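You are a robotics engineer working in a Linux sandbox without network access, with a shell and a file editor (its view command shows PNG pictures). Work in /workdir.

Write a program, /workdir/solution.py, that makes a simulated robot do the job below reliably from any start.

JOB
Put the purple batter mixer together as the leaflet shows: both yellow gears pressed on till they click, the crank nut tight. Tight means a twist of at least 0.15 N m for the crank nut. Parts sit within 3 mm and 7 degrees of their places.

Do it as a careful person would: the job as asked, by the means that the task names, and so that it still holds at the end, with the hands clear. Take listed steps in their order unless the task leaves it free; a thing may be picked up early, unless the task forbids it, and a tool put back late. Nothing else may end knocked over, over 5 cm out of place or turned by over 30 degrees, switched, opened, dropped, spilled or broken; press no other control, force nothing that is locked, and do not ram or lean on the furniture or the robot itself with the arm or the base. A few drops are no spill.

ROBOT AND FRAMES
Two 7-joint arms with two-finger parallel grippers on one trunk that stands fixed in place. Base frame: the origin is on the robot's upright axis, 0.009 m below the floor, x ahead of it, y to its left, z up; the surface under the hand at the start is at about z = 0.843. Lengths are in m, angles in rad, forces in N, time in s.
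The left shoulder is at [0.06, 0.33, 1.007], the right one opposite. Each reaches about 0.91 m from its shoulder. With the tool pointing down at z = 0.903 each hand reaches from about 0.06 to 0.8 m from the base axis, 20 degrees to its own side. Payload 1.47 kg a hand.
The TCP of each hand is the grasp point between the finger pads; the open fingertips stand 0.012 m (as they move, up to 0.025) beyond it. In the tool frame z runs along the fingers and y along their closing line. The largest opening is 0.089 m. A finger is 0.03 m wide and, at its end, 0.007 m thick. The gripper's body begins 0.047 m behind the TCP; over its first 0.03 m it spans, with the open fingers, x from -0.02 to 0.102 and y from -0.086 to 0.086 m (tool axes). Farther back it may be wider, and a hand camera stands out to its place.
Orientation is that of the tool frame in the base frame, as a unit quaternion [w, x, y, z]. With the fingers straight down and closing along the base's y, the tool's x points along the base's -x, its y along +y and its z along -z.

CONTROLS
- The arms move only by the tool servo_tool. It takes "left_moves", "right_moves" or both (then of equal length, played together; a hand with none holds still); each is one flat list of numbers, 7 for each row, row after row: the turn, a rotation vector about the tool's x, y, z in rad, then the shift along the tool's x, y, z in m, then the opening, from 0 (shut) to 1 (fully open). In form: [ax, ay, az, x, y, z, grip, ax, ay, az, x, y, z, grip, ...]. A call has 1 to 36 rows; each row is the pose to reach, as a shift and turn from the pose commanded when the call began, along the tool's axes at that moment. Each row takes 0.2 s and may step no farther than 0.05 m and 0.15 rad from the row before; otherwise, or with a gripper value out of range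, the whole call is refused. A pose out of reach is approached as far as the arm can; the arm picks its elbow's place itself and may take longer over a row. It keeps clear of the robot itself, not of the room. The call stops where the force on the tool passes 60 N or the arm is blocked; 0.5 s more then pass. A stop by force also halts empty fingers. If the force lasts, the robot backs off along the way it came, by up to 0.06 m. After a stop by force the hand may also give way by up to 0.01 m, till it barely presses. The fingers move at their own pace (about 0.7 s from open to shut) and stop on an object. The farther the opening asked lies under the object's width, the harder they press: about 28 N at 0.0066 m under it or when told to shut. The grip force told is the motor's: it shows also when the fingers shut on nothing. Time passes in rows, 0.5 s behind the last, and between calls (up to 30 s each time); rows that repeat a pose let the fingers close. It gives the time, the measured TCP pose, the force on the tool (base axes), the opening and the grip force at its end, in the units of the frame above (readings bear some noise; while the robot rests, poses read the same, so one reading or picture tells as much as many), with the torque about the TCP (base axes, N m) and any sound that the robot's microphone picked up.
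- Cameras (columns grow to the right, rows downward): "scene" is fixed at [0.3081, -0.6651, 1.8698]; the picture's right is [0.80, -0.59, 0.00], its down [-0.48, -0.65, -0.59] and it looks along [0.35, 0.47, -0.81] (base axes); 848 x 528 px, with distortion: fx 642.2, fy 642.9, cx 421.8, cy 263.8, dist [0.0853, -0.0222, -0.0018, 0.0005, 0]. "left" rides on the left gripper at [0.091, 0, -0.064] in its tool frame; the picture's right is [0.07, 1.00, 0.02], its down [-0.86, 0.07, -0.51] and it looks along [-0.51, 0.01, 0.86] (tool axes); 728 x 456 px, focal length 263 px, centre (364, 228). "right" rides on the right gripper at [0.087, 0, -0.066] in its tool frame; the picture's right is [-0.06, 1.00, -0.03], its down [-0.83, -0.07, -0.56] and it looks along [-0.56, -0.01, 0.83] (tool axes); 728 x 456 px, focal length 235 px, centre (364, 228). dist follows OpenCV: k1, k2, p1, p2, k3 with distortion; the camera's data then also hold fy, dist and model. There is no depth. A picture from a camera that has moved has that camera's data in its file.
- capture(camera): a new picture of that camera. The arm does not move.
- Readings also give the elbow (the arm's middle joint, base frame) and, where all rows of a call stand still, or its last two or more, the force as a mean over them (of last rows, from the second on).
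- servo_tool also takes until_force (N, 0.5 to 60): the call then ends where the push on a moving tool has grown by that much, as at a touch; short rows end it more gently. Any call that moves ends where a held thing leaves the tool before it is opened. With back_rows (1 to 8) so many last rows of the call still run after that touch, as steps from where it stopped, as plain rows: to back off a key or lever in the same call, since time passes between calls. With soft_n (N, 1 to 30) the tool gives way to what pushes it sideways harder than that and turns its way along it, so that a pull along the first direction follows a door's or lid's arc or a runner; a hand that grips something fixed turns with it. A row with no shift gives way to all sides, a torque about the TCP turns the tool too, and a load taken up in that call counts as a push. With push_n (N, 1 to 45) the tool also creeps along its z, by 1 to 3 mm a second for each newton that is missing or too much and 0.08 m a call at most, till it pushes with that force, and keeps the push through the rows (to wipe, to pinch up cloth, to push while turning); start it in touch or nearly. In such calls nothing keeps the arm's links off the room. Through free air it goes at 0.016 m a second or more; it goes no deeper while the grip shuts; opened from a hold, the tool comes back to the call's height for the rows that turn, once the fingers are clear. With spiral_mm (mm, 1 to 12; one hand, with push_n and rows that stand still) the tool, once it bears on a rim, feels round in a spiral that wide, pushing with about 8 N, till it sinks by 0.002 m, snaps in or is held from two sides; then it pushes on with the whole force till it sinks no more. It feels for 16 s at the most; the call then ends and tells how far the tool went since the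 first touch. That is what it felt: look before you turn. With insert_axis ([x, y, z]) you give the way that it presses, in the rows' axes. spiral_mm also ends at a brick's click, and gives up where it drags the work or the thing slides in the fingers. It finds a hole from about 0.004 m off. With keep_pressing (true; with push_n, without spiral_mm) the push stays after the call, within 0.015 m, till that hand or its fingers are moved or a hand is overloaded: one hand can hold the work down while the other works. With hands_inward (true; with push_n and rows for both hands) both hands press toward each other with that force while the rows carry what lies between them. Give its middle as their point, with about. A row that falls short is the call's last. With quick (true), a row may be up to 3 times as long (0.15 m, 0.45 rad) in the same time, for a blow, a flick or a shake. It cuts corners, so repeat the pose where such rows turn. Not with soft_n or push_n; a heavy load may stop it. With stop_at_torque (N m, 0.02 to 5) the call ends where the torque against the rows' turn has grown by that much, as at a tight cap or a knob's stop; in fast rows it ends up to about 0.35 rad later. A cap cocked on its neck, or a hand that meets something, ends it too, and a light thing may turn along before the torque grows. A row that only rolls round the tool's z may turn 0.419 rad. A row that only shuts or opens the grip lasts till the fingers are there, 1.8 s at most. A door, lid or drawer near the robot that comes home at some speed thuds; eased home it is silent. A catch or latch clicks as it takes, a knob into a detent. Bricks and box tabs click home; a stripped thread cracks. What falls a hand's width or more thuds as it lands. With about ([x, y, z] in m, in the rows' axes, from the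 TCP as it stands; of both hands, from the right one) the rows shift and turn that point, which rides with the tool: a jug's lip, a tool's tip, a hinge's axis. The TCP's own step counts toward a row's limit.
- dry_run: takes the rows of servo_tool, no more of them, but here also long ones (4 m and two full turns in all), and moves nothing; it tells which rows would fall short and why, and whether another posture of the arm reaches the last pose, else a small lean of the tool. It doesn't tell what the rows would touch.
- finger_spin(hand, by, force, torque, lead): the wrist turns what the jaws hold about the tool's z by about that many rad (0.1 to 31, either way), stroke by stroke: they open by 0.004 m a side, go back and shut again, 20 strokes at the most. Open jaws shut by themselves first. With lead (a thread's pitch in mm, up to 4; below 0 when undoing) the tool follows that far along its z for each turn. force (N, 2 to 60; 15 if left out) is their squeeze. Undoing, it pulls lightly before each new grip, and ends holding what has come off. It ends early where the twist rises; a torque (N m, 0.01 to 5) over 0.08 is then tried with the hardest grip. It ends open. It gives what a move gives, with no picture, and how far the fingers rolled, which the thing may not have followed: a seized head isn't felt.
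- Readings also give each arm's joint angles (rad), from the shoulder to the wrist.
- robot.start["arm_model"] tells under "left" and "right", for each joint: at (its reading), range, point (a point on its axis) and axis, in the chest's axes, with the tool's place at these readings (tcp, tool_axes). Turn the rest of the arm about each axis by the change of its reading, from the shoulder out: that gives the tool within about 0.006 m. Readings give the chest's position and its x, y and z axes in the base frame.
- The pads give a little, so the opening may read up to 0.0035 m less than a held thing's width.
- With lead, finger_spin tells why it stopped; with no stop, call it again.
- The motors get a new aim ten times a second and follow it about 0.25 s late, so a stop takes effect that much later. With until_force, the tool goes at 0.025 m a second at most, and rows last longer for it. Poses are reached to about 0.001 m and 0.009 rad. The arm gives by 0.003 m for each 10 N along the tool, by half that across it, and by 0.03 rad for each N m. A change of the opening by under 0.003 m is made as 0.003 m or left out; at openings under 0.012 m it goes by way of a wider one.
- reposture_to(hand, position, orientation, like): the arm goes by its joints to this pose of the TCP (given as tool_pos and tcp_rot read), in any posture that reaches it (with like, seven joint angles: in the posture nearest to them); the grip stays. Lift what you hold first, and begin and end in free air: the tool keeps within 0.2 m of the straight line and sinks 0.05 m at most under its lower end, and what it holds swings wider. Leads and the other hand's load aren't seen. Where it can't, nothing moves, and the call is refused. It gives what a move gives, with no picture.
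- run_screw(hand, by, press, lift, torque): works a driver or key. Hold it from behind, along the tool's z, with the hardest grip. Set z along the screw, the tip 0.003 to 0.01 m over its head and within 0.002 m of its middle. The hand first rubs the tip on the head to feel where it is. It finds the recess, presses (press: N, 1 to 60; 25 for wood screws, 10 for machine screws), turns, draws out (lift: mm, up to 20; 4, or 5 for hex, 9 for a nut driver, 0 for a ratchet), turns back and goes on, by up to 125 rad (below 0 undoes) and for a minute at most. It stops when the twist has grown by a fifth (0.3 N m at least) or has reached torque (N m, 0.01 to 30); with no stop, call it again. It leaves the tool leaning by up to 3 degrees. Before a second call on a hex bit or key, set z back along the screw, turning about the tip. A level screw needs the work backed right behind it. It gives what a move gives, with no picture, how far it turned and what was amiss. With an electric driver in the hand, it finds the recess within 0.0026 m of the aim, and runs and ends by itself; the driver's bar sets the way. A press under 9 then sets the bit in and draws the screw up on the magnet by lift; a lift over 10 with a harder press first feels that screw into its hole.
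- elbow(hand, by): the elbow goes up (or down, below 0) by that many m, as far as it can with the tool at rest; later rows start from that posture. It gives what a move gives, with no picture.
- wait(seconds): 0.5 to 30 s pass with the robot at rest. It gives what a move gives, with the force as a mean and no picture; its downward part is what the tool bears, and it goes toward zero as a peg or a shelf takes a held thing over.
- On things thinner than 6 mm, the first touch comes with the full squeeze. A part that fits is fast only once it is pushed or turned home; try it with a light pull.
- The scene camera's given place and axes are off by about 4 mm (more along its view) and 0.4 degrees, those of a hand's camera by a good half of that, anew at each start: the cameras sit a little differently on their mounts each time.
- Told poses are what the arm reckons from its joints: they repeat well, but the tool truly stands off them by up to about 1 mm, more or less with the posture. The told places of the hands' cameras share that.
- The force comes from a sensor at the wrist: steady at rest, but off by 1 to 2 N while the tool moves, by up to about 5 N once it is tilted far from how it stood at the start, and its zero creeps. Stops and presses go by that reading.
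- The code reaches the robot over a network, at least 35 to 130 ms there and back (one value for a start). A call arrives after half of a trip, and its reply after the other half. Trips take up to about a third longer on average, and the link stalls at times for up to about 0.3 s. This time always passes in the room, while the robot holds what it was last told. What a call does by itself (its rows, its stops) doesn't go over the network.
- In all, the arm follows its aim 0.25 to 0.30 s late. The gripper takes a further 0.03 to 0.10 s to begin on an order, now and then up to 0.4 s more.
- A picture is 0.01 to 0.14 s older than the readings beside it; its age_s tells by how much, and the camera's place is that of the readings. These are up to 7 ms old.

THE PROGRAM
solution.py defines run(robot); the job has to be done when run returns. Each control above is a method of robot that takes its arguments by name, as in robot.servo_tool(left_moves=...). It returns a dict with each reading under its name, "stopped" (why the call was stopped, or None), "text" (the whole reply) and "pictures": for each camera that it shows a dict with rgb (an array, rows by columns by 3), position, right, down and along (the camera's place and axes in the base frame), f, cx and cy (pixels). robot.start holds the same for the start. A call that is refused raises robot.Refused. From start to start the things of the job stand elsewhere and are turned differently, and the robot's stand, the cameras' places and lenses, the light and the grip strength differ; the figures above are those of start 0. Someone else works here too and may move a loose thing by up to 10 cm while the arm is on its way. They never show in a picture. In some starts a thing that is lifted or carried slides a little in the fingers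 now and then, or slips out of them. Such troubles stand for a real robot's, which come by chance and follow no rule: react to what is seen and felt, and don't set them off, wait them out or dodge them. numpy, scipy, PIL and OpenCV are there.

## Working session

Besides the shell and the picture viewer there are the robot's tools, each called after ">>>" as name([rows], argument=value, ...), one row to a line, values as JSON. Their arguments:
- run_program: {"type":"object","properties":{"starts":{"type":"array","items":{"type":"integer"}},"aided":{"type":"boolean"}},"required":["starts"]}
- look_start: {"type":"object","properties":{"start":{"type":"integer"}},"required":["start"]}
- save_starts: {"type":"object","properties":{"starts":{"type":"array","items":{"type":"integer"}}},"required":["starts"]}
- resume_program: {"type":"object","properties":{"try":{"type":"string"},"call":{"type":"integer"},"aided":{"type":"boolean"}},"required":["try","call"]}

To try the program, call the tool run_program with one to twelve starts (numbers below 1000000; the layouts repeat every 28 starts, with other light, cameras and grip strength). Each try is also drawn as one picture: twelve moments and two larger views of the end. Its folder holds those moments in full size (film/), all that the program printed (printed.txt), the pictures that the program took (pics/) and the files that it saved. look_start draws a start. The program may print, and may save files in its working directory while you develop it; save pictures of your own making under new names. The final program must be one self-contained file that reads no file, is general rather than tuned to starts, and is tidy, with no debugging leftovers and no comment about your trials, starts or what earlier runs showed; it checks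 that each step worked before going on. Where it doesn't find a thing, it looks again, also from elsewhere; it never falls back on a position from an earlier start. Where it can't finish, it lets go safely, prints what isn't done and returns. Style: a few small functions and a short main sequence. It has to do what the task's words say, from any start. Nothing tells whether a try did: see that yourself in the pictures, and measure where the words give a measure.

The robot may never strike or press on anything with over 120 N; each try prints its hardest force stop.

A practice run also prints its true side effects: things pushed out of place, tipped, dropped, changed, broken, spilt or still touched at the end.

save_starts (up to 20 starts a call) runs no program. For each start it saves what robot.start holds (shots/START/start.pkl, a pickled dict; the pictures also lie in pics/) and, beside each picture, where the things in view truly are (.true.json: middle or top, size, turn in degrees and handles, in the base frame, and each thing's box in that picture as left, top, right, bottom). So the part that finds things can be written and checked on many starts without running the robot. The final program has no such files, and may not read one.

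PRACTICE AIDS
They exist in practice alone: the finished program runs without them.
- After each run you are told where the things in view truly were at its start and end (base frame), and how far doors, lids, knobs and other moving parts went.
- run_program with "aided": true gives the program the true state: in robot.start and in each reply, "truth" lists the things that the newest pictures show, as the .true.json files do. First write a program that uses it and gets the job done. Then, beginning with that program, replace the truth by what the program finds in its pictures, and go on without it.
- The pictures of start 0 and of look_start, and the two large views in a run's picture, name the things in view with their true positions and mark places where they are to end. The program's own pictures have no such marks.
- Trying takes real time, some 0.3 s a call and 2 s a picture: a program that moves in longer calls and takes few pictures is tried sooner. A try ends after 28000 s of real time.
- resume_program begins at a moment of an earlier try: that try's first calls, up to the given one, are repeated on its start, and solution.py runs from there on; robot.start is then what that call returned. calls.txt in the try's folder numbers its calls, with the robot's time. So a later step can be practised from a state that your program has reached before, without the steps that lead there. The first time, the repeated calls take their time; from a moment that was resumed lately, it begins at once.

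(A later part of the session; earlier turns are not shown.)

```bash
cd /workdir && cat > tmp/tab.py <<'E'
import json,glob,os,pickle
for s in sorted(int(x) for x in os.listdir('shots')):
    th={}
    for f in glob.glob(f'shots/{s}/pics/*.true.json'):
        for t in json.load(open(f))['things']:
            th[(t['name'],tuple(t['centre']))]=t
    d=pickle.load(open(f'shots/{s}/start.pkl','rb'))
    print('==',s,d['left_tool_pos'],d['right_tool_pos'])
    for k in sorted(th):
        t=th[k]
        print('  ',t['name'],t['centre'],t['size'],t['yaw'],t['tilt'],t['foot_top_z'],{a:b for a,b in t.items() if a not in('name','centre','size','yaw','tilt','foot_top_z','box')} or '')
E
python3 tmp/tab.py > tmp/tab.txt; grep -E "==|beater \[" tmp/tab.txt
```

```text
== 0 [0.3659, 0.1395, 1.1426] [0.3704, -0.1268, 1.1126]
   wire beater [0.674, 0.199, 0.901] [0.037, 0.037, 0.117] -123.0 0 [0.843, 0.96] 
   wire beater [0.753, 0.279, 0.901] [0.037, 0.037, 0.117] -132.0 0 [0.843, 0.96] 
== 1 [0.3759, 0.1099, 1.1349] [0.4092, -0.2165, 1.093]
   wire beater [0.627, 0.261, 0.839] [0.036, 0.036, 0.116] 69.0 0 [0.781, 0.897] 
   wire beater [0.787, 0.191, 0.839] [0.036, 0.036, 0.116] 111.0 0 [0.781, 0.897] 
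== 2 [0.4663, 0.2127, 0.9843] [0.5174, -0.1443, 0.9707]
== 3 [0.5747, 0.2836, 0.9164] [0.513, -0.1841, 0.9634]
   wire beater [0.739, -0.046, 0.656] [0.038, 0.038, 0.101] 138.0 104 [0.626, 0.687] 
   wire beater [0.748, 0.153, 0.656] [0.038, 0.038, 0.101] 15.0 104 [0.626, 0.687] 
== 4 [0.513, 0.1498, 0.9197] [0.5457, -0.2896, 0.9091]
   wire beater [0.468, 0.077, 0.659] [0.035, 0.035, 0.1] 49.0 103 [0.631, 0.687] 
   wire beater [0.725, 0.228, 0.659] [0.035, 0.035, 0.1] 78.0 103 [0.631, 0.687] 
== 5 [0.4639, 0.2652, 1.0294] [0.3799, -0.0944, 1.0704]
   wire beater [0.467, 0.199, 0.735] [0.035, 0.035, 0.11] 75.0 102 [0.707, 0.764] 
   wire beater [0.591, 0.386, 0.735] [0.035, 0.035, 0.11] -125.0 102 [0.707, 0.764] 
== 6 [0.4609, 0.1824, 1.056] [0.4442, -0.2201, 1.055]
   wire beater [0.54, 0.086, 0.757] [0.032, 0.032, 0.122] -114.0 100 [0.731, 0.783] 
   wire beater [0.615, -0.031, 0.757] [0.032, 0.032, 0.122] 143.0 100 [0.731, 0.783] 
== 7 [0.4199, 0.1944, 1.0585] [0.4228, -0.1881, 1.0259]
== 8 [0.4141, 0.207, 1.0908] [0.4614, -0.1691, 0.9842]
   wire beater [0.615, 0.388, 0.733] [0.032, 0.032, 0.108] -114.0 101 [0.707, 0.759] 
   wire beater [0.749, 0.307, 0.733] [0.032, 0.032, 0.108] -60.0 101 [0.707, 0.759] 
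== 9 [0.383, 0.2596, 1.1047] [0.385, -0.0711, 1.1253]
   wire beater [0.785, -0.041, 0.836] [0.036, 0.036, 0.114] -31.0 0 [0.779, 0.893] 
   wire beater [0.816, 0.055, 0.836] [0.036, 0.036, 0.114] -121.0 0 [0.779, 0.893] 
== 10 [0.4266, 0.1795, 1.0446] [0.3576, -0.1588, 1.1399]
   wire beater [0.485, -0.048, 0.828] [0.037, 0.037, 0.118] -180.0 0 [0.769, 0.887] 
   wire beater [0.568, 0.273, 0.828] [0.037, 0.037, 0.118] -88.0 0 [0.769, 0.887] 
== 11 [0.3776, 0.2685, 1.1013] [0.3843, -0.0749, 1.1495]
   wire beater [0.544, 0.014, 0.857] [0.035, 0.035, 0.111] 158.0 0 [0.801, 0.912] 
   wire beater [0.607, 0.258, 0.857] [0.035, 0.035, 0.111] 122.0 0 [0.801, 0.912] 
== 12 [0.3507, 0.1745, 1.1102] [0.4222, -0.1894, 1.0692]
   wire beater [0.587, -0.014, 0.756] [0.037, 0.037, 0.113] 138.0 102 [0.726, 0.786] 
   wire beater [0.765, 0.069, 0.756] [0.037, 0.037, 0.113] 17.0 102 [0.726, 0.786] 
== 13 [0.3573, 0.2941, 1.1069] [0.3869, -0.0607, 1.0566]
   wire beater [0.43, 0.242, 0.752] [0.033, 0.033, 0.118] -134.0 100 [0.725, 0.778] 
   wire beater [0.65, 0.337, 0.752] [0.033, 0.033, 0.118] 162.0 100 [0.725, 0.778] 
== 14 [0.4267, 0.1789, 1.0441] [0.4175, -0.2004, 1.0604]
   wire beater [0.495, 0.262, 0.711] [0.033, 0.033, 0.106] 32.0 101 [0.684, 0.737] 
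   wire beater [0.585, 0.364, 0.711] [0.033, 0.033, 0.106] 110.0 101 [0.684, 0.737] 
== 15 [0.3823, 0.0822, 1.119] [0.3525, -0.1715, 1.1603]
   wire beater [0.543, 0.165, 0.912] [0.037, 0.037, 0.121] -111.0 0 [0.851, 0.972] 
   wire beater [0.665, -0.161, 0.912] [0.037, 0.037, 0.121] -135.0 0 [0.851, 0.972] 
== 16 [0.4045, 0.5294, 0.9263] [0.4624, -0.008, 1.0286]
   wire beater [0.512, 0.25, 0.674] [0.038, 0.038, 0.112] -88.0 102 [0.643, 0.704] 
   wire beater [0.595, 0.498, 0.674] [0.038, 0.038, 0.112] 97.0 102 [0.643, 0.704] 
== 17 [0.4356, 0.155, 1.0445] [0.4488, -0.2674, 1.0719]
   wire beater [0.578, 0.018, 0.747] [0.035, 0.035, 0.108] -79.0 102 [0.719, 0.775] 
   wire beater [0.678, 0.057, 0.747] [0.035, 0.035, 0.108] -49.0 102 [0.719, 0.775] 
== 18 [0.3475, 0.6092, 0.9933] [0.442, -0.1379, 1.0062]
   wire beater [0.514, 0.131, 0.711] [0.038, 0.038, 0.116] 119.0 102 [0.68, 0.742] 
   wire beater [0.747, 0.156, 0.711] [0.038, 0.038, 0.116] -110.0 102 [0.68, 0.742] 
== 19 [0.4283, 0.1759, 1.0326] [0.4469, -0.1172, 1.0423]
   wire beater [0.558, 0.339, 0.721] [0.034, 0.034, 0.104] -122.0 102 [0.693, 0.748] 
   wire beater [0.749, 0.247, 0.723] [0.034, 0.034, 0.104] -67.0 87 [0.704, 0.743] 
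== 20 [0.4722, 0.2497, 1.0038] [0.4444, -0.1289, 1.0243]
   wire beater [0.577, 0.252, 0.667] [0.034, 0.034, 0.112] -85.0 101 [0.64, 0.694] 
   wire beater [0.728, 0.102, 0.667] [0.034, 0.034, 0.112] 121.0 101 [0.64, 0.694] 
== 21 [0.3446, 0.1877, 1.1638] [0.3776, -0.1022, 1.1429]
   wire beater [0.551, 0.37, 0.916] [0.038, 0.038, 0.118] -93.0 0 [0.857, 0.975] 
   wire beater [0.672, 0.335, 0.904] [0.038, 0.038, 0.118] 173.0 0 [0.845, 0.963] 
== 22 [0.3834, 0.2595, 1.1021] [0.4522, -0.0992, 1.0463]
   wire beater [0.662, 0.36, 0.743] [0.032, 0.032, 0.111] 61.0 101 [0.717, 0.769] 
   wire beater [0.723, 0.426, 0.743] [0.032, 0.032, 0.111] -3.0 101 [0.717, 0.769] 
== 23 [0.3705, 0.1264, 1.1374] [0.3436, -0.1879, 1.1569]
   wire beater [0.653, 0.249, 0.858] [0.036, 0.036, 0.116] -97.0 0 [0.8, 0.916] 
   wire beater [0.773, -0.114, 0.858] [0.036, 0.036, 0.116] -68.0 0 [0.8, 0.916] 
== 24 [0.4495, 0.1106, 0.9752] [0.4413, -0.3678, 0.9996]
   wire beater [0.489, -0.028, 0.701] [0.033, 0.033, 0.1] 169.0 102 [0.674, 0.728] 
   wire beater [0.52, 0.027, 0.701] [0.033, 0.033, 0.1] 172.0 102 [0.674, 0.728] 
== 25 [0.4602, 0.2713, 1.0205] [0.4461, -0.1197, 0.9917]
   wire beater [0.438, 0.121, 0.716] [0.04, 0.04, 0.108] -94.0 103 [0.684, 0.748] 
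   wire beater [0.579, 0.096, 0.724] [0.04, 0.04, 0.108] 70.0 75 [0.69, 0.757] 
== 26 [0.3153, 0.2328, 1.1675] [0.3782, -0.099, 1.073]
   wire beater [0.657, 0.332, 0.865] [0.038, 0.038, 0.118] 144.0 0 [0.806, 0.924] 
   wire beater [0.727, 0.103, 0.865] [0.038, 0.038, 0.118] 50.0 0 [0.806, 0.924] 
== 27 [0.4436, 0.1311, 1.0397] [0.3841, -0.2587, 1.0719]
   wire beater [0.442, -0.203, 0.723] [0.036, 0.036, 0.114] -168.0 102 [0.694, 0.752] 
   wire beater [0.5, -0.084, 0.723] [0.036, 0.036, 0.114] 53.0 102 [0.694, 0.752] 
== 28 [0.3398, 0.1946, 1.1874] [0.3562, -0.1632, 1.1486]
   wire beater [0.674, 0.199, 0.901] [0.037, 0.037, 0.117] -123.0 0 [0.843, 0.96] 
   wire beater [0.753, 0.279, 0.901] [0.037, 0.037, 0.117] -132.0 0 [0.843, 0.96] 
== 29 [0.3754, 0.1119, 1.0704] [0.3979, -0.237, 1.0878]
   wire beater [0.627, 0.261, 0.839] [0.036, 0.036, 0.116] 69.0 0 [0.781, 0.897] 
   wire beater [0.787, 0.191, 0.839] [0.036, 0.036, 0.116] 111.0 0 [0.781, 0.897] 
== 30 [0.4367, 0.1527, 0.9904] [0.5466, -0.2289, 0.915]
== 31 [0.4677, 0.2584, 0.9917] [0.4463, -0.1226, 0.981]
   wire beater [0.74, -0.046, 0.656] [0.038, 0.038, 0.101] 138.0 104 [0.626, 0.687] 
   wire beater [0.748, 0.153, 0.656] [0.038, 0.038, 0.101] 15.0 104 [0.626, 0.687] 
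== 35 [0.4365, 0.1536, 1.0228] [0.3551, -0.1666, 1.0908]
   wire beater [0.511, 0.17, 0.732] [0.035, 0.035, 0.116] -69.0 101 [0.704, 0.761] 
   wire beater [0.587, 0.286, 0.732] [0.035, 0.035, 0.116] 102.0 101 [0.704, 0.761] 
== 56 [0.3522, 0.1718, 1.1775] [0.3648, -0.1406, 1.2155]
   wire beater [0.674, 0.199, 0.901] [0.037, 0.037, 0.117] -123.0 0 [0.843, 0.96] 
   wire beater [0.753, 0.279, 0.901] [0.037, 0.037, 0.117] -132.0 0 [0.843, 0.96] 
== 58 [0.5047, 0.2078, 0.9149] [0.4454, -0.1263, 0.9902]
== 63 [0.4069, 0.2194, 1.0517] [0.5956, -0.2275, 0.9843]
```

```bash
cd /workdir && grep -E "bowl" tmp/tab.txt;  grep -E "lid" tmp/tab.txt; cat tmp/tab.txt | grep -v == | sed 's/\[.*//' | sort | uniq -c
```

```text
   mixer bowl [0.537, -0.092, 0.89] [0.161, 0.161, 0.094] -98.0 0 [0.843, 0.937] 
   mixer bowl [0.524, -0.106, 0.828] [0.154, 0.154, 0.093] -8.0 0 [0.781, 0.874] 
   mixer bowl [0.469, 0.003, 0.682] [0.164, 0.164, 0.081] 35.0 0 [0.641, 0.723] 
   mixer bowl [0.575, -0.101, 0.685] [0.151, 0.151, 0.08] 143.0 0 [0.645, 0.725] 
   mixer bowl [0.628, -0.032, 0.766] [0.152, 0.152, 0.088] -77.0 0 [0.721, 0.81] 
   mixer bowl [0.633, -0.132, 0.793] [0.139, 0.139, 0.099] 73.0 0 [0.744, 0.843] 
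   mixer bowl [0.576, 0.069, 0.763] [0.138, 0.138, 0.087] 135.0 0 [0.72, 0.807] 
   mixer bowl [0.53, -0.043, 0.825] [0.157, 0.157, 0.092] -7.0 0 [0.779, 0.871] 
   mixer bowl [0.691, -0.034, 0.817] [0.16, 0.16, 0.095] 13.0 0 [0.769, 0.864] 
   mixer bowl [0.642, -0.095, 0.846] [0.15, 0.15, 0.089] -163.0 0 [0.801, 0.89] 
   mixer bowl [0.725, -0.069, 0.787] [0.16, 0.16, 0.091] -73.0 0 [0.742, 0.833] 
   mixer bowl [0.574, 0.147, 0.786] [0.141, 0.141, 0.095] -82.0 0 [0.739, 0.834] 
   mixer bowl [0.493, -0.02, 0.74] [0.141, 0.141, 0.085] -144.0 0 [0.698, 0.783] 
   mixer bowl [0.456, -0.176, 0.9] [0.161, 0.161, 0.097] 160.0 0 [0.851, 0.948] 
   mixer bowl [0.38, 0.176, 0.704] [0.163, 0.163, 0.09] -170.0 0 [0.659, 0.748] 
   mixer bowl [0.497, -0.151, 0.777] [0.149, 0.149, 0.087] -174.0 0 [0.733, 0.821] 
   mixer bowl [0.496, -0.091, 0.743] [0.164, 0.164, 0.093] -62.0 0 [0.696, 0.789] 
   mixer bowl [0.495, 0.014, 0.749] [0.144, 0.144, 0.084] -92.0 0 [0.707, 0.791] 
   mixer bowl [0.386, -0.046, 0.699] [0.144, 0.144, 0.09] 150.0 0 [0.654, 0.745] 
   mixer bowl [0.584, 0.1, 0.892] [0.162, 0.162, 0.095] 82.0 0 [0.845, 0.94] 
   mixer bowl [0.464, 0.082, 0.775] [0.138, 0.138, 0.09] 157.0 0 [0.731, 0.82] 
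   mixer bowl [0.493, -0.084, 0.847] [0.157, 0.157, 0.093] -24.0 0 [0.8, 0.893] 
   mixer bowl [0.595, -0.208, 0.729] [0.143, 0.143, 0.081] -105.0 0 [0.688, 0.769] 
   mixer bowl [0.451, -0.112, 0.744] [0.171, 0.171, 0.087] 3.0 0 [0.7, 0.787] 
   mixer bowl [0.562, -0.037, 0.853] [0.162, 0.162, 0.095] 16.0 0 [0.806, 0.901] 
   mixer bowl [0.661, -0.221, 0.755] [0.156, 0.156, 0.092] -14.0 0 [0.709, 0.801] 
   mixer bowl [0.537, -0.092, 0.89] [0.161, 0.161, 0.094] -98.0 0 [0.843, 0.937] 
   mixer bowl [0.524, -0.106, 0.828] [0.154, 0.154, 0.093] -8.0 0 [0.781, 0.874] 
   mixer bowl [0.469, 0.003, 0.682] [0.164, 0.164, 0.081] 35.0 0 [0.641, 0.723] 
   mixer bowl [0.541, -0.107, 0.765] [0.149, 0.149, 0.093] 17.0 0 [0.719, 0.812] 
   mixer bowl [0.537, -0.092, 0.89] [0.161, 0.161, 0.094] -98.0 0 [0.843, 0.937] 
   mixer lid [0.763, -0.507, 0.878] [0.166, 0.167, 0.069] 47.0 0 [0.843, 0.912] 
   mixer lid [0.578, -0.32, 0.815] [0.159, 0.16, 0.069] 94.0 0 [0.781, 0.85] 
   mixer lid [0.422, -0.199, 0.671] [0.169, 0.17, 0.06] -93.0 0 [0.641, 0.701] 
   mixer lid [0.485, -0.336, 0.675] [0.155, 0.156, 0.059] -154.0 0 [0.645, 0.704] 
   mixer lid [0.641, -0.298, 0.754] [0.156, 0.157, 0.065] -144.0 0 [0.721, 0.786] 
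   mixer lid [0.432, -0.284, 0.78] [0.144, 0.144, 0.073] -100.0 0 [0.744, 0.817] 
   mixer lid [0.488, -0.165, 0.752] [0.142, 0.143, 0.064] -39.0 0 [0.72, 0.784] 
   mixer lid [0.557, -0.228, 0.813] [0.162, 0.163, 0.067] -178.0 0 [0.779, 0.847] 
   mixer lid [0.399, -0.217, 0.804] [0.165, 0.166, 0.07] 3.0 0 [0.769, 0.839] 
   mixer lid [0.397, -0.176, 0.834] [0.155, 0.156, 0.066] -133.0 0 [0.801, 0.867] 
   mixer lid [0.585, -0.323, 0.775] [0.165, 0.166, 0.067] 47.0 0 [0.742, 0.809] 
   mixer lid [0.588, -0.058, 0.774] [0.145, 0.146, 0.07] -35.0 0 [0.739, 0.809] 
   mixer lid [0.621, -0.163, 0.729] [0.145, 0.146, 0.063] -98.0 0 [0.698, 0.761] 
   mixer lid [0.67, -0.311, 0.887] [0.166, 0.167, 0.072] 172.0 0 [0.851, 0.923] 
   mixer lid [0.386, -0.116, 0.692] [0.169, 0.17, 0.066] 38.0 0 [0.659, 0.725] 
   mixer lid [0.526, -0.389, 0.765] [0.154, 0.155, 0.064] 154.0 0 [0.733, 0.798] 
   mixer lid [0.774, -0.247, 0.73] [0.17, 0.171, 0.069] -82.0 0 [0.696, 0.765] 
   mixer lid [0.552, -0.194, 0.738] [0.149, 0.15, 0.062] -72.0 0 [0.707, 0.769] 
   mixer lid [0.596, -0.287, 0.687] [0.149, 0.15, 0.067] -85.0 0 [0.654, 0.721] 
   mixer lid [0.465, -0.202, 0.88] [0.168, 0.169, 0.07] 31.0 0 [0.845, 0.915] 
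   mixer lid [0.676, -0.061, 0.764] [0.142, 0.143, 0.066] 106.0 0 [0.731, 0.797] 
   mixer lid [0.564, -0.429, 0.834] [0.162, 0.163, 0.069] -62.0 0 [0.8, 0.869] 
   mixer lid [0.452, -0.417, 0.718] [0.148, 0.148, 0.06] -79.0 0 [0.688, 0.748] 
   mixer lid [0.525, -0.393, 0.732] [0.176, 0.177, 0.064] -103.0 0 [0.7, 0.764] 
   mixer lid [0.451, -0.271, 0.841] [0.168, 0.169, 0.07] 110.0 0 [0.806, 0.876] 
   mixer lid [0.582, -0.396, 0.743] [0.161, 0.162, 0.067] -99.0 0 [0.709, 0.777] 
   mixer lid [0.763, -0.507, 0.878] [0.166, 0.167, 0.069] 47.0 0 [0.843, 0.912] 
   mixer lid [0.578, -0.32, 0.815] [0.159, 0.16, 0.069] 94.0 0 [0.781, 0.85] 
   mixer lid [0.422, -0.199, 0.671] [0.169, 0.17, 0.06] -93.0 0 [0.641, 0.701] 
   mixer lid [0.518, -0.396, 0.753] [0.154, 0.155, 0.069] -96.0 0 [0.719, 0.787] 
   mixer lid [0.763, -0.507, 0.878] [0.166, 0.167, 0.069] 47.0 0 [0.843, 0.912] 
      1    batter mixer leaflet 
     27    beater holder 
      4    coffee crock 
     31    crank nut 
     31    drive gear 
      4    flour cup 
     31    mixer bowl 
     31    mixer crank 
     31    mixer lid 
      5    pepper mill 
      5    plastic beaker 
      2    plastic bottle 
      1    preserving jar 
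      1    slotted wooden block 
     62    small gear 
      2    stoneware beaker 
      4    tall jar 
      5    tumbler 
     62    wire beater 
```

```bash
cd /workdir && python3 -c "
import pickle,cv2,numpy as np
ims=[]
for s in range(20,28):
    d=pickle.load(open(f'shots/{s}/start.pkl','rb'))
    im=d['pictures']['scene']['rgb'][:,:,::-1].copy()
    cv2.putText(im,str(s),(10,30),0,1,(0,0,255),2)
    ims.append(im)
    print(s,im.shape,d['pictures']['scene']['position'],d['pictures']['scene']['f'],d['pictures']['left']['f'],d['pictures']['right']['f'])
for k in range(2):
    a=ims[4*k:4*k+4]
    cv2.imwrite(f'tmp/m{k+5}.png',np.vstack([np.hstack(a[:2]),np.hstack(a[2:])]))
"; grep -v -E "beater \[|bowl|lid" tmp/tab.txt | head -215
```

```text
20 (528, 848, 3) [ 0.2945 -0.6384  1.4659] 691.6 264.4 258.8
21 (528, 848, 3) [0.2634 0.7533 1.5053] 718.0 263.0 228.7
22 (528, 848, 3) [0.2693 0.6914 1.5234] 546.5 238.0 258.0
23 (528, 848, 3) [ 0.2545 -0.6036  1.7232] 496.3 247.7 230.1
24 (528, 848, 3) [ 0.3958 -0.8558  1.3253] 547.6 260.8 273.9
25 (528, 848, 3) [ 0.0801 -0.6621  1.4742] 718.0 227.9 268.2
26 (528, 848, 3) [ 0.4508 -0.5904  1.701 ] 579.9 226.6 235.1
27 (528, 848, 3) [ 0.3499 -0.6876  1.606 ] 528.1 251.4 218.1
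== 0 [0.3659, 0.1395, 1.1426] [0.3704, -0.1268, 1.1126]
   beater holder [0.672, 0.025, 0.858] [0.124, 0.052, 0.03] -95.0 0 [0.843, 0.873] 
   crank nut [0.486, 0.103, 0.851] [0.028, 0.028, 0.016] -93.0 0 [0.843, 0.859] 
   drive gear [0.718, -0.084, 0.863] [0.053, 0.053, 0.04] 23.0 0 [0.843, 0.883] 
   flour cup [0.49, -0.362, 0.895] [0.085, 0.083, 0.104] -137.0 0 [0.843, 0.947] 
   mixer crank [0.771, -0.322, 0.861] [0.086, 0.027, 0.036] 83.0 0 [0.843, 0.879] 
   small gear [0.57, 0.132, 0.853] [0.028, 0.029, 0.02] -53.0 0 [0.843, 0.863] 
   small gear [0.681, -0.178, 0.853] [0.028, 0.029, 0.02] 22.0 0 [0.843, 0.863] 
== 1 [0.3759, 0.1099, 1.1349] [0.4092, -0.2165, 1.093]
   beater holder [0.656, 0.109, 0.796] [0.119, 0.049, 0.029] -90.0 0 [0.781, 0.811] 
   crank nut [0.924, -0.292, 0.789] [0.027, 0.027, 0.016] -36.0 0 [0.781, 0.797] 
   drive gear [0.534, 0.161, 0.801] [0.051, 0.051, 0.039] -79.0 0 [0.781, 0.82] 
   mixer crank [0.746, -0.276, 0.799] [0.082, 0.026, 0.035] 50.0 0 [0.781, 0.816] 
   small gear [0.514, 0.031, 0.791] [0.027, 0.027, 0.02] 77.0 0 [0.781, 0.801] 
   small gear [0.659, -0.083, 0.791] [0.027, 0.027, 0.02] -65.0 0 [0.781, 0.801] 
== 2 [0.4663, 0.2127, 0.9843] [0.5174, -0.1443, 0.9707]
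== 3 [0.5747, 0.2836, 0.9164] [0.513, -0.1841, 0.9634]
   beater holder [0.578, 0.163, 0.654] [0.126, 0.053, 0.026] -74.0 0 [0.641, 0.667] 
   coffee crock [0.864, 0.4, 0.725] [0.093, 0.093, 0.166] -174.0 0 [0.641, 0.808] 
   crank nut [0.777, -0.328, 0.648] [0.028, 0.028, 0.014] 67.0 0 [0.641, 0.655] 
   drive gear [0.704, 0.357, 0.658] [0.054, 0.054, 0.034] 89.0 0 [0.641, 0.676] 
   mixer crank [0.704, -0.24, 0.657] [0.088, 0.027, 0.031] 27.0 0 [0.641, 0.672] 
   small gear [0.653, 0.008, 0.65] [0.028, 0.029, 0.017] 162.0 0 [0.641, 0.658] 
   small gear [0.762, 0.253, 0.65] [0.028, 0.029, 0.017] -52.0 0 [0.641, 0.658] 
   tall jar [0.487, -0.477, 0.727] [0.107, 0.107, 0.171] 175.0 0 [0.641, 0.813] 
== 4 [0.513, 0.1498, 0.9197] [0.5457, -0.2896, 0.9091]
   batter mixer leaflet [0.858, -0.037, 0.755] [0.387, 0.178, 0.219] -91.0 0 [0.645, 0.864] 
   beater holder [0.613, 0.13, 0.658] [0.116, 0.048, 0.025] -103.0 0 [0.645, 0.67] 
   crank nut [0.663, 0.061, 0.652] [0.026, 0.026, 0.014] 137.0 0 [0.645, 0.659] 
   drive gear [0.409, -0.015, 0.662] [0.05, 0.05, 0.034] -41.0 0 [0.645, 0.679] 
   flour cup [0.407, -0.576, 0.692] [0.077, 0.075, 0.094] 43.0 0 [0.645, 0.739] 
   mixer crank [0.691, -0.307, 0.66] [0.08, 0.025, 0.03] -84.0 0 [0.645, 0.676] 
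   pepper mill [0.826, 0.372, 0.759] [0.051, 0.051, 0.228] 37.0 0 [0.645, 0.873] 
   plastic beaker [0.577, 0.354, 0.709] [0.088, 0.088, 0.127] 129.0 0 [0.645, 0.772] 
   small gear [0.45, -0.194, 0.654] [0.026, 0.027, 0.017] -133.0 0 [0.645, 0.662] 
   small gear [0.667, -0.437, 0.654] [0.026, 0.027, 0.017] 147.0 0 [0.645, 0.662] 
== 5 [0.4639, 0.2652, 1.0294] [0.3799, -0.0944, 1.0704]
   beater holder [0.584, 0.223, 0.735] [0.117, 0.049, 0.028] -49.0 0 [0.721, 0.749] 
   crank nut [0.413, 0.105, 0.729] [0.026, 0.026, 0.015] -103.0 0 [0.721, 0.736] 
   drive gear [0.547, 0.089, 0.74] [0.05, 0.05, 0.037] -67.0 0 [0.721, 0.759] 
   mixer crank [0.771, -0.095, 0.738] [0.081, 0.025, 0.034] -104.0 0 [0.721, 0.755] 
   small gear [0.471, 0.038, 0.731] [0.026, 0.027, 0.019] -80.0 0 [0.721, 0.74] 
   small gear [0.77, -0.165, 0.731] [0.026, 0.027, 0.019] -122.0 0 [0.721, 0.74] 
== 6 [0.4609, 0.1824, 1.056] [0.4442, -0.2201, 1.055]
   beater holder [0.612, 0.092, 0.76] [0.107, 0.045, 0.031] -79.0 0 [0.744, 0.775] 
   coffee crock [0.775, 0.348, 0.823] [0.088, 0.088, 0.158] -153.0 0 [0.744, 0.902] 
   crank nut [0.774, -0.114, 0.752] [0.024, 0.024, 0.017] -79.0 0 [0.744, 0.761] 
   drive gear [0.743, 0.161, 0.765] [0.046, 0.046, 0.041] 29.0 0 [0.744, 0.786] 
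   mixer crank [0.674, -0.289, 0.763] [0.074, 0.023, 0.037] 121.0 0 [0.744, 0.781] 
   small gear [0.573, -0.281, 0.754] [0.024, 0.025, 0.021] -38.0 0 [0.744, 0.765] 
   small gear [0.667, 0.179, 0.754] [0.024, 0.025, 0.021] 9.0 0 [0.744, 0.765] 
   stoneware beaker [0.573, -0.422, 0.79] [0.066, 0.065, 0.092] 169.0 0 [0.744, 0.836] 
== 7 [0.4199, 0.1944, 1.0585] [0.4228, -0.1881, 1.0259]
== 8 [0.4141, 0.207, 1.0908] [0.4614, -0.1691, 0.9842]
   beater holder [0.648, 0.269, 0.734] [0.106, 0.044, 0.027] -42.0 0 [0.72, 0.747] 
   crank nut [0.485, 0.208, 0.727] [0.024, 0.024, 0.015] 131.0 0 [0.72, 0.735] 
   drive gear [0.714, 0.109, 0.738] [0.046, 0.046, 0.036] -103.0 0 [0.72, 0.757] 
   mixer crank [0.43, 0.261, 0.736] [0.074, 0.023, 0.033] -24.0 0 [0.72, 0.753] 
   pepper mill [0.637, -0.437, 0.832] [0.05, 0.05, 0.223] -22.0 0 [0.72, 0.943] 
   small gear [0.436, 0.103, 0.729] [0.024, 0.025, 0.018] -173.0 0 [0.72, 0.738] 
   small gear [0.693, -0.281, 0.729] [0.024, 0.025, 0.018] 22.0 0 [0.72, 0.738] 
== 9 [0.383, 0.2596, 1.1047] [0.385, -0.0711, 1.1253]
   beater holder [0.615, 0.15, 0.794] [0.12, 0.05, 0.029] -138.0 0 [0.779, 0.808] 
   crank nut [0.515, 0.221, 0.787] [0.027, 0.027, 0.015] 7.0 0 [0.779, 0.795] 
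   drive gear [0.612, 0.307, 0.798] [0.052, 0.052, 0.039] 102.0 0 [0.779, 0.818] 
   mixer crank [0.675, -0.442, 0.797] [0.084, 0.026, 0.035] -55.0 0 [0.779, 0.814] 
   small gear [0.522, 0.17, 0.789] [0.027, 0.028, 0.019] 121.0 0 [0.779, 0.798] 
   small gear [0.704, -0.184, 0.789] [0.027, 0.028, 0.019] -64.0 0 [0.779, 0.798] 
== 10 [0.4266, 0.1795, 1.0446] [0.3576, -0.1588, 1.1399]
   beater holder [0.573, 0.103, 0.784] [0.123, 0.051, 0.03] -38.0 0 [0.769, 0.799] 
   crank nut [0.708, 0.145, 0.777] [0.028, 0.028, 0.016] 103.0 0 [0.769, 0.785] 
   drive gear [0.493, 0.037, 0.789] [0.053, 0.053, 0.04] -159.0 0 [0.769, 0.809] 
   mixer crank [0.641, -0.239, 0.787] [0.086, 0.027, 0.036] 38.0 0 [0.769, 0.805] 
   small gear [0.762, 0.221, 0.779] [0.028, 0.029, 0.02] -72.0 0 [0.769, 0.789] 
   small gear [0.782, -0.181, 0.779] [0.028, 0.029, 0.02] -162.0 0 [0.769, 0.789] 
   tall jar [0.464, -0.474, 0.861] [0.115, 0.115, 0.184] -132.0 0 [0.769, 0.953] 
== 11 [0.3776, 0.2685, 1.1013] [0.3843, -0.0749, 1.1495]
   beater holder [0.416, 0.007, 0.815] [0.115, 0.048, 0.028] -4.0 0 [0.801, 0.829] 
   coffee crock [0.572, 0.443, 0.88] [0.088, 0.088, 0.158] -38.0 0 [0.801, 0.959] 
   crank nut [0.537, 0.121, 0.809] [0.026, 0.026, 0.015] 178.0 0 [0.801, 0.816] 
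   drive gear [0.373, 0.157, 0.82] [0.05, 0.05, 0.038] -101.0 0 [0.801, 0.839] 
   mixer crank [0.689, -0.379, 0.818] [0.08, 0.025, 0.034] 14.0 0 [0.801, 0.835] 
   pepper mill [0.512, -0.421, 0.912] [0.05, 0.05, 0.223] -165.0 0 [0.801, 1.024] 
   small gear [0.711, -0.218, 0.81] [0.026, 0.027, 0.019] -123.0 0 [0.801, 0.82] 
   small gear [0.741, 0.236, 0.81] [0.026, 0.027, 0.019] 150.0 0 [0.801, 0.82] 
== 12 [0.3507, 0.1745, 1.1102] [0.4222, -0.1894, 1.0692]
   beater holder [0.593, 0.117, 0.756] [0.123, 0.051, 0.029] -126.0 0 [0.742, 0.77] 
   crank nut [0.606, 0.277, 0.749] [0.028, 0.028, 0.015] 5.0 0 [0.742, 0.757] 
   drive gear [0.768, 0.228, 0.761] [0.053, 0.053, 0.038] 115.0 0 [0.742, 0.78] 
   mixer crank [0.555, -0.116, 0.759] [0.085, 0.027, 0.035] -145.0 0 [0.742, 0.776] 
   slotted wooden block [0.489, 0.411, 0.817] [0.088, 0.127, 0.151] -112.0 0 [0.742, 0.893] 
   small gear [0.457, -0.159, 0.751] [0.027, 0.028, 0.019] 66.0 0 [0.742, 0.761] 
   small gear [0.929, -0.331, 0.751] [0.027, 0.028, 0.019] 50.0 0 [0.742, 0.761] 
== 13 [0.3573, 0.2941, 1.1069] [0.3869, -0.0607, 1.0566]
   beater holder [0.58, 0.363, 0.754] [0.108, 0.045, 0.03] -107.0 0 [0.739, 0.769] 
   crank nut [0.751, -0.182, 0.747] [0.024, 0.024, 0.016] -161.0 0 [0.739, 0.755] 
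   drive gear [0.717, 0.176, 0.759] [0.047, 0.047, 0.04] -103.0 0 [0.739, 0.779] 
   mixer crank [0.763, -0.094, 0.757] [0.075, 0.023, 0.036] -9.0 0 [0.739, 0.775] 
   small gear [0.421, 0.185, 0.749] [0.024, 0.025, 0.02] 1.0 0 [0.739, 0.759] 
   small gear [0.584, 0.46, 0.749] [0.024, 0.025, 0.02] -128.0 0 [0.739, 0.759] 
== 14 [0.4267, 0.1789, 1.0441] [0.4175, -0.2004, 1.0604]
   beater holder [0.637, 0.215, 0.711] [0.108, 0.045, 0.027] -120.0 0 [0.698, 0.725] 
   crank nut [0.674, 0.054, 0.705] [0.024, 0.024, 0.014] -43.0 0 [0.698, 0.712] 
   drive gear [0.835, -0.335, 0.716] [0.047, 0.047, 0.036] -103.0 0 [0.698, 0.734] 
   mixer crank [0.692, 0.155, 0.714] [0.075, 0.023, 0.032] -98.0 0 [0.698, 0.73] 
   small gear [0.597, -0.355, 0.707] [0.024, 0.025, 0.018] -22.0 0 [0.698, 0.716] 
   small gear [0.612, -0.051, 0.707] [0.024, 0.025, 0.018] -128.0 0 [0.698, 0.716] 
== 15 [0.3823, 0.0822, 1.119] [0.3525, -0.1715, 1.1603]
   beater holder [0.578, 0.021, 0.867] [0.124, 0.052, 0.031] -128.0 0 [0.851, 0.882] 
   coffee crock [0.4, -0.546, 0.941] [0.1, 0.1, 0.179] 160.0 0 [0.851, 1.03] 
   crank nut [0.372, 0.113, 0.86] [0.028, 0.028, 0.016] 12.0 0 [0.851, 0.868] 
   drive gear [0.694, 0.097, 0.872] [0.053, 0.053, 0.041] -91.0 0 [0.851, 0.892] 
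   mixer crank [0.696, -0.46, 0.87] [0.086, 0.027, 0.037] -22.0 0 [0.851, 0.888] 
   small gear [0.448, 0.042, 0.862] [0.028, 0.029, 0.02] -136.0 0 [0.851, 0.872] 
   small gear [0.502, -0.346, 0.862] [0.028, 0.029, 0.02] -67.0 0 [0.851, 0.872] 
   tumbler [0.508, 0.351, 0.899] [0.083, 0.081, 0.096] 100.0 0 [0.851, 0.947] 
== 16 [0.4045, 0.5294, 0.9263] [0.4624, -0.008, 1.0286]
   beater holder [0.51, 0.395, 0.673] [0.126, 0.052, 0.028] -77.0 0 [0.659, 0.687] 
   crank nut [0.512, 0.05, 0.666] [0.028, 0.028, 0.015] -93.0 0 [0.659, 0.674] 
   drive gear [0.342, 0.343, 0.678] [0.054, 0.054, 0.038] -71.0 0 [0.659, 0.697] 
   mixer crank [0.646, 0.039, 0.676] [0.087, 0.027, 0.034] 102.0 0 [0.659, 0.693] 
   pepper mill [0.723, 0.428, 0.784] [0.056, 0.056, 0.251] -96.0 0 [0.659, 0.91] 
   small gear [0.359, 0.054, 0.668] [0.028, 0.029, 0.019] -23.0 0 [0.659, 0.678] 
   small gear [0.409, 0.321, 0.668] [0.028, 0.029, 0.019] -109.0 0 [0.659, 0.678] 
   tall jar [0.623, -0.133, 0.75] [0.114, 0.114, 0.183] -109.0 0 [0.659, 0.842] 
== 17 [0.4356, 0.155, 1.0445] [0.4488, -0.2674, 1.0719]
   crank nut [0.655, -0.109, 0.741] [0.026, 0.026, 0.015] 9.0 0 [0.733, 0.748] 
   drive gear [0.861, 0.065, 0.752] [0.05, 0.05, 0.037] 133.0 0 [0.733, 0.77] 
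   mixer crank [0.735, -0.265, 0.75] [0.08, 0.025, 0.033] -178.0 0 [0.733, 0.766] 
   plastic beaker [0.342, -0.511, 0.798] [0.09, 0.09, 0.13] -150.0 0 [0.733, 0.863] 
   plastic bottle [0.701, -0.384, 0.825] [0.059, 0.059, 0.184] -160.0 0 [0.733, 0.917] 
   small gear [0.688, -0.157, 0.742] [0.026, 0.027, 0.018] -59.0 0 [0.733, 0.752] 
   small gear [0.729, -0.567, 0.742] [0.026, 0.027, 0.018] 116.0 0 [0.733, 0.752] 
== 18 [0.3475, 0.6092, 0.9933] [0.442, -0.1379, 1.0062]
   beater holder [0.568, 0.068, 0.711] [0.126, 0.053, 0.029] -100.0 0 [0.696, 0.726] 
   crank nut [0.697, -0.412, 0.704] [0.028, 0.028, 0.016] 112.0 0 [0.696, 0.712] 
   drive gear [0.608, 0.24, 0.716] [0.055, 0.055, 0.039] 162.0 0 [0.696, 0.735] 
   mixer crank [0.706, -0.051, 0.714] [0.088, 0.027, 0.035] -166.0 0 [0.696, 0.731] 
   plastic beaker [0.556, -0.337, 0.766] [0.098, 0.098, 0.141] 31.0 0 [0.696, 0.837] 
   small gear [0.656, 0.133, 0.706] [0.028, 0.029, 0.02] -16.0 0 [0.696, 0.716] 
   small gear [0.692, 0.306, 0.706] [0.028, 0.029, 0.02] -21.0 0 [0.696, 0.716] 
== 19 [0.4283, 0.1759, 1.0326] [0.4469, -0.1172, 1.0423]
   beater holder [0.694, 0.275, 0.721] [0.111, 0.046, 0.026] -58.0 0 [0.707, 0.734] 
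   crank nut [0.815, -0.081, 0.714] [0.025, 0.025, 0.014] 59.0 0 [0.707, 0.721] 
   drive gear [0.709, -0.065, 0.725] [0.048, 0.048, 0.035] 16.0 0 [0.707, 0.743] 
   mixer crank [0.617, 0.207, 0.723] [0.077, 0.024, 0.032] -65.0 0 [0.707, 0.739] 
   plastic beaker [0.485, -0.449, 0.77] [0.087, 0.087, 0.125] -140.0 0 [0.707, 0.832] 
   small gear [0.379, 0.254, 0.716] [0.025, 0.026, 0.018] -127.0 0 [0.707, 0.725] 
   small gear [0.642, 0.07, 0.716] [0.025, 0.026, 0.018] 27.0 0 [0.707, 0.725] 
== 20 [0.4722, 0.2497, 1.0038] [0.4444, -0.1289, 1.0243]
   beater holder [0.577, 0.138, 0.668] [0.111, 0.046, 0.029] -137.0 180 [0.654, 0.683] 
   crank nut [0.729, 0.229, 0.662] [0.025, 0.025, 0.015] 117.0 0 [0.654, 0.669] 
   drive gear [0.681, -0.043, 0.673] [0.048, 0.048, 0.038] 48.0 0 [0.654, 0.692] 
   mixer crank [0.438, 0.117, 0.671] [0.077, 0.024, 0.034] -65.0 0 [0.654, 0.688] 
   preserving jar [0.424, -0.445, 0.728] [0.092, 0.092, 0.149] -112.0 0 [0.654, 0.803] 
   small gear [0.688, -0.171, 0.664] [0.025, 0.026, 0.019] 112.0 0 [0.654, 0.673] 
   small gear [0.69, 0.149, 0.664] [0.025, 0.026, 0.019] -64.0 0 [0.654, 0.673] 
== 21 [0.3446, 0.1877, 1.1638] [0.3776, -0.1022, 1.1429]
   beater holder [0.554, 0.363, 0.86] [0.125, 0.052, 0.03] -127.0 0 [0.845, 0.875] 
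   crank nut [0.726, -0.328, 0.853] [0.028, 0.028, 0.016] 23.0 0 [0.845, 0.861] 
   drive gear [0.664, 0.21, 0.865] [0.054, 0.054, 0.04] -58.0 0 [0.845, 0.885] 
   mixer crank [0.733, 0.079, 0.863] [0.087, 0.027, 0.036] -71.0 0 [0.845, 0.881] 
   plastic bottle [0.695, -0.165, 0.944] [0.064, 0.064, 0.2] 61.0 0 [0.845, 1.044] 
   small gear [0.438, -0.04, 0.855] [0.028, 0.029, 0.02] -83.0 0 [0.845, 0.865] 
   small gear [0.456, 0.124, 0.855] [0.028, 0.029, 0.02] 165.0 0 [0.845, 0.865] 
   tumbler [0.442, -0.44, 0.892] [0.083, 0.081, 0.096] -88.0 0 [0.845, 0.94] 
== 22 [0.3834, 0.2595, 1.1021] [0.4522, -0.0992, 1.0463]
   crank nut [0.841, 0.093, 0.738] [0.024, 0.024, 0.015] 45.0 0 [0.731, 0.746] 
   drive gear [0.754, -0.204, 0.749] [0.046, 0.046, 0.038] -87.0 0 [0.731, 0.768] 
   mixer crank [0.649, 0.111, 0.748] [0.074, 0.023, 0.034] -76.0 0 [0.731, 0.765] 
   plastic beaker [0.594, -0.297, 0.793] [0.087, 0.087, 0.125] 107.0 0 [0.731, 0.856] 
   small gear [0.567, 0.427, 0.74] [0.024, 0.025, 0.019] 36.0 0 [0.731, 0.749] 
   small gear [0.801, 0.227, 0.74] [0.024, 0.025, 0.019] -93.0 0 [0.731, 0.749] 
== 23 [0.3705, 0.1264, 1.1374] [0.3436, -0.1879, 1.1569]
   beater holder [0.65, 0.113, 0.815] [0.12, 0.05, 0.029] -107.0 0 [0.8, 0.83] 
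   crank nut [0.581, -0.281, 0.808] [0.027, 0.027, 0.016] 120.0 0 [0.8, 0.816] 
   drive gear [0.515, 0.079, 0.82] [0.052, 0.052, 0.039] 110.0 0 [0.8, 0.839] 
   mixer crank [0.827, -0.389, 0.818] [0.084, 0.026, 0.035] 29.0 0 [0.8, 0.835] 
   small gear [0.567, 0.109, 0.81] [0.027, 0.028, 0.02] -80.0 0 [0.8, 0.82] 
   small gear [0.654, 0.374, 0.81] [0.027, 0.028, 0.02] 63.0 0 [0.8, 0.82] 
   tumbler [0.504, 0.297, 0.848] [0.083, 0.081, 0.096] -33.0 0 [0.8, 0.896] 
== 24 [0.4495, 0.1106, 0.9752] [0.4413, -0.3678, 0.9996]
   beater holder [0.607, 0.02, 0.701] [0.11, 0.046, 0.026] -93.0 0 [0.688, 0.714] 
   crank nut [0.727, -0.045, 0.695] [0.025, 0.025, 0.014] -60.0 0 [0.688, 0.702] 
   drive gear [0.611, 0.134, 0.705] [0.047, 0.047, 0.034] 57.0 0 [0.688, 0.722] 
   mixer crank [0.607, -0.368, 0.704] [0.076, 0.024, 0.031] -33.0 0 [0.688, 0.719] 
   pepper mill [0.264, -0.549, 0.802] [0.051, 0.051, 0.227] -76.0 0 [0.688, 0.916] 
   small gear [0.384, 0.046, 0.697] [0.025, 0.025, 0.017] 11.0 0 [0.688, 0.705] 
   small gear [0.586, -0.438, 0.697] [0.025, 0.025, 0.017] 5.0 0 [0.688, 0.705] 
   stoneware beaker [0.71, -0.569, 0.735] [0.068, 0.066, 0.094] -36.0 0 [0.688, 0.782] 
== 25 [0.4602, 0.2713, 1.0205] [0.4461, -0.1197, 0.9917]
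   beater holder [0.648, 0.099, 0.714] [0.131, 0.055, 0.027] -149.0 0 [0.7, 0.728] 
   crank nut [0.78, 0.134, 0.708] [0.03, 0.03, 0.015] -92.0 0 [0.7, 0.715] 
   drive gear [0.461, 0.302, 0.719] [0.057, 0.057, 0.036] -26.0 0 [0.7, 0.737] 
   mixer crank [0.707, -0.3, 0.717] [0.091, 0.028, 0.033] 44.0 0 [0.7, 0.733] 
   small gear [0.544, 0.227, 0.709] [0.029, 0.03, 0.018] -50.0 0 [0.7, 0.719] 
   small gear [0.744, -0.118, 0.709] [0.029, 0.03, 0.018] -112.0 0 [0.7, 0.719] 
   tumbler [0.478, 0.5, 0.748] [0.083, 0.081, 0.096] -18.0 0 [0.7, 0.796] 
   tumbler [0.662, 0.292, 0.748] [0.083, 0.081, 0.096] 159.0 0 [0.7, 0.796] 
== 26 [0.3153, 0.2328, 1.1675] [0.3782, -0.099, 1.073]
   beater holder [0.588, 0.239, 0.821] [0.125, 0.052, 0.03] -74.0 0 [0.806, 0.836] 
   crank nut [0.768, 0.384, 0.814] [0.028, 0.028, 0.016] -7.0 0 [0.806, 0.822] 
   drive gear [0.468, 0.205, 0.826] [0.054, 0.054, 0.04] 8.0 0 [0.806, 0.846] 
   mixer crank [0.784, -0.066, 0.824] [0.087, 0.027, 0.036] 131.0 0 [0.806, 0.842] 
   small gear [0.736, 0.212, 0.816] [0.028, 0.029, 0.02] 77.0 0 [0.806, 0.826] 
   small gear [0.748, -0.276, 0.816] [0.028, 0.029, 0.02] 48.0 0 [0.806, 0.826] 
== 27 [0.4436, 0.1311, 1.0397] [0.3841, -0.2587, 1.0719]
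   beater holder [0.629, -0.057, 0.724] [0.12, 0.05, 0.029] -70.0 180 [0.709, 0.738] 
   crank nut [0.7, -0.042, 0.717] [0.027, 0.027, 0.015] 149.0 0 [0.709, 0.725] 
   drive gear [0.752, 0.113, 0.728] [0.052, 0.052, 0.039] -105.0 0 [0.709, 0.748] 
   mixer crank [0.729, -0.414, 0.726] [0.083, 0.026, 0.035] 176.0 0 [0.709, 0.744] 
   small gear [0.604, -0.535, 0.719] [0.027, 0.028, 0.019] -128.0 0 [0.709, 0.728] 
   small gear [0.629, 0.09, 0.719] [0.027, 0.028, 0.019] 115.0 0 [0.709, 0.728] 
== 28 [0.3398, 0.1946, 1.1874] [0.3562, -0.1632, 1.1486]
   crank nut [0.486, 0.103, 0.851] [0.028, 0.028, 0.016] -93.0 0 [0.843, 0.859] 
```

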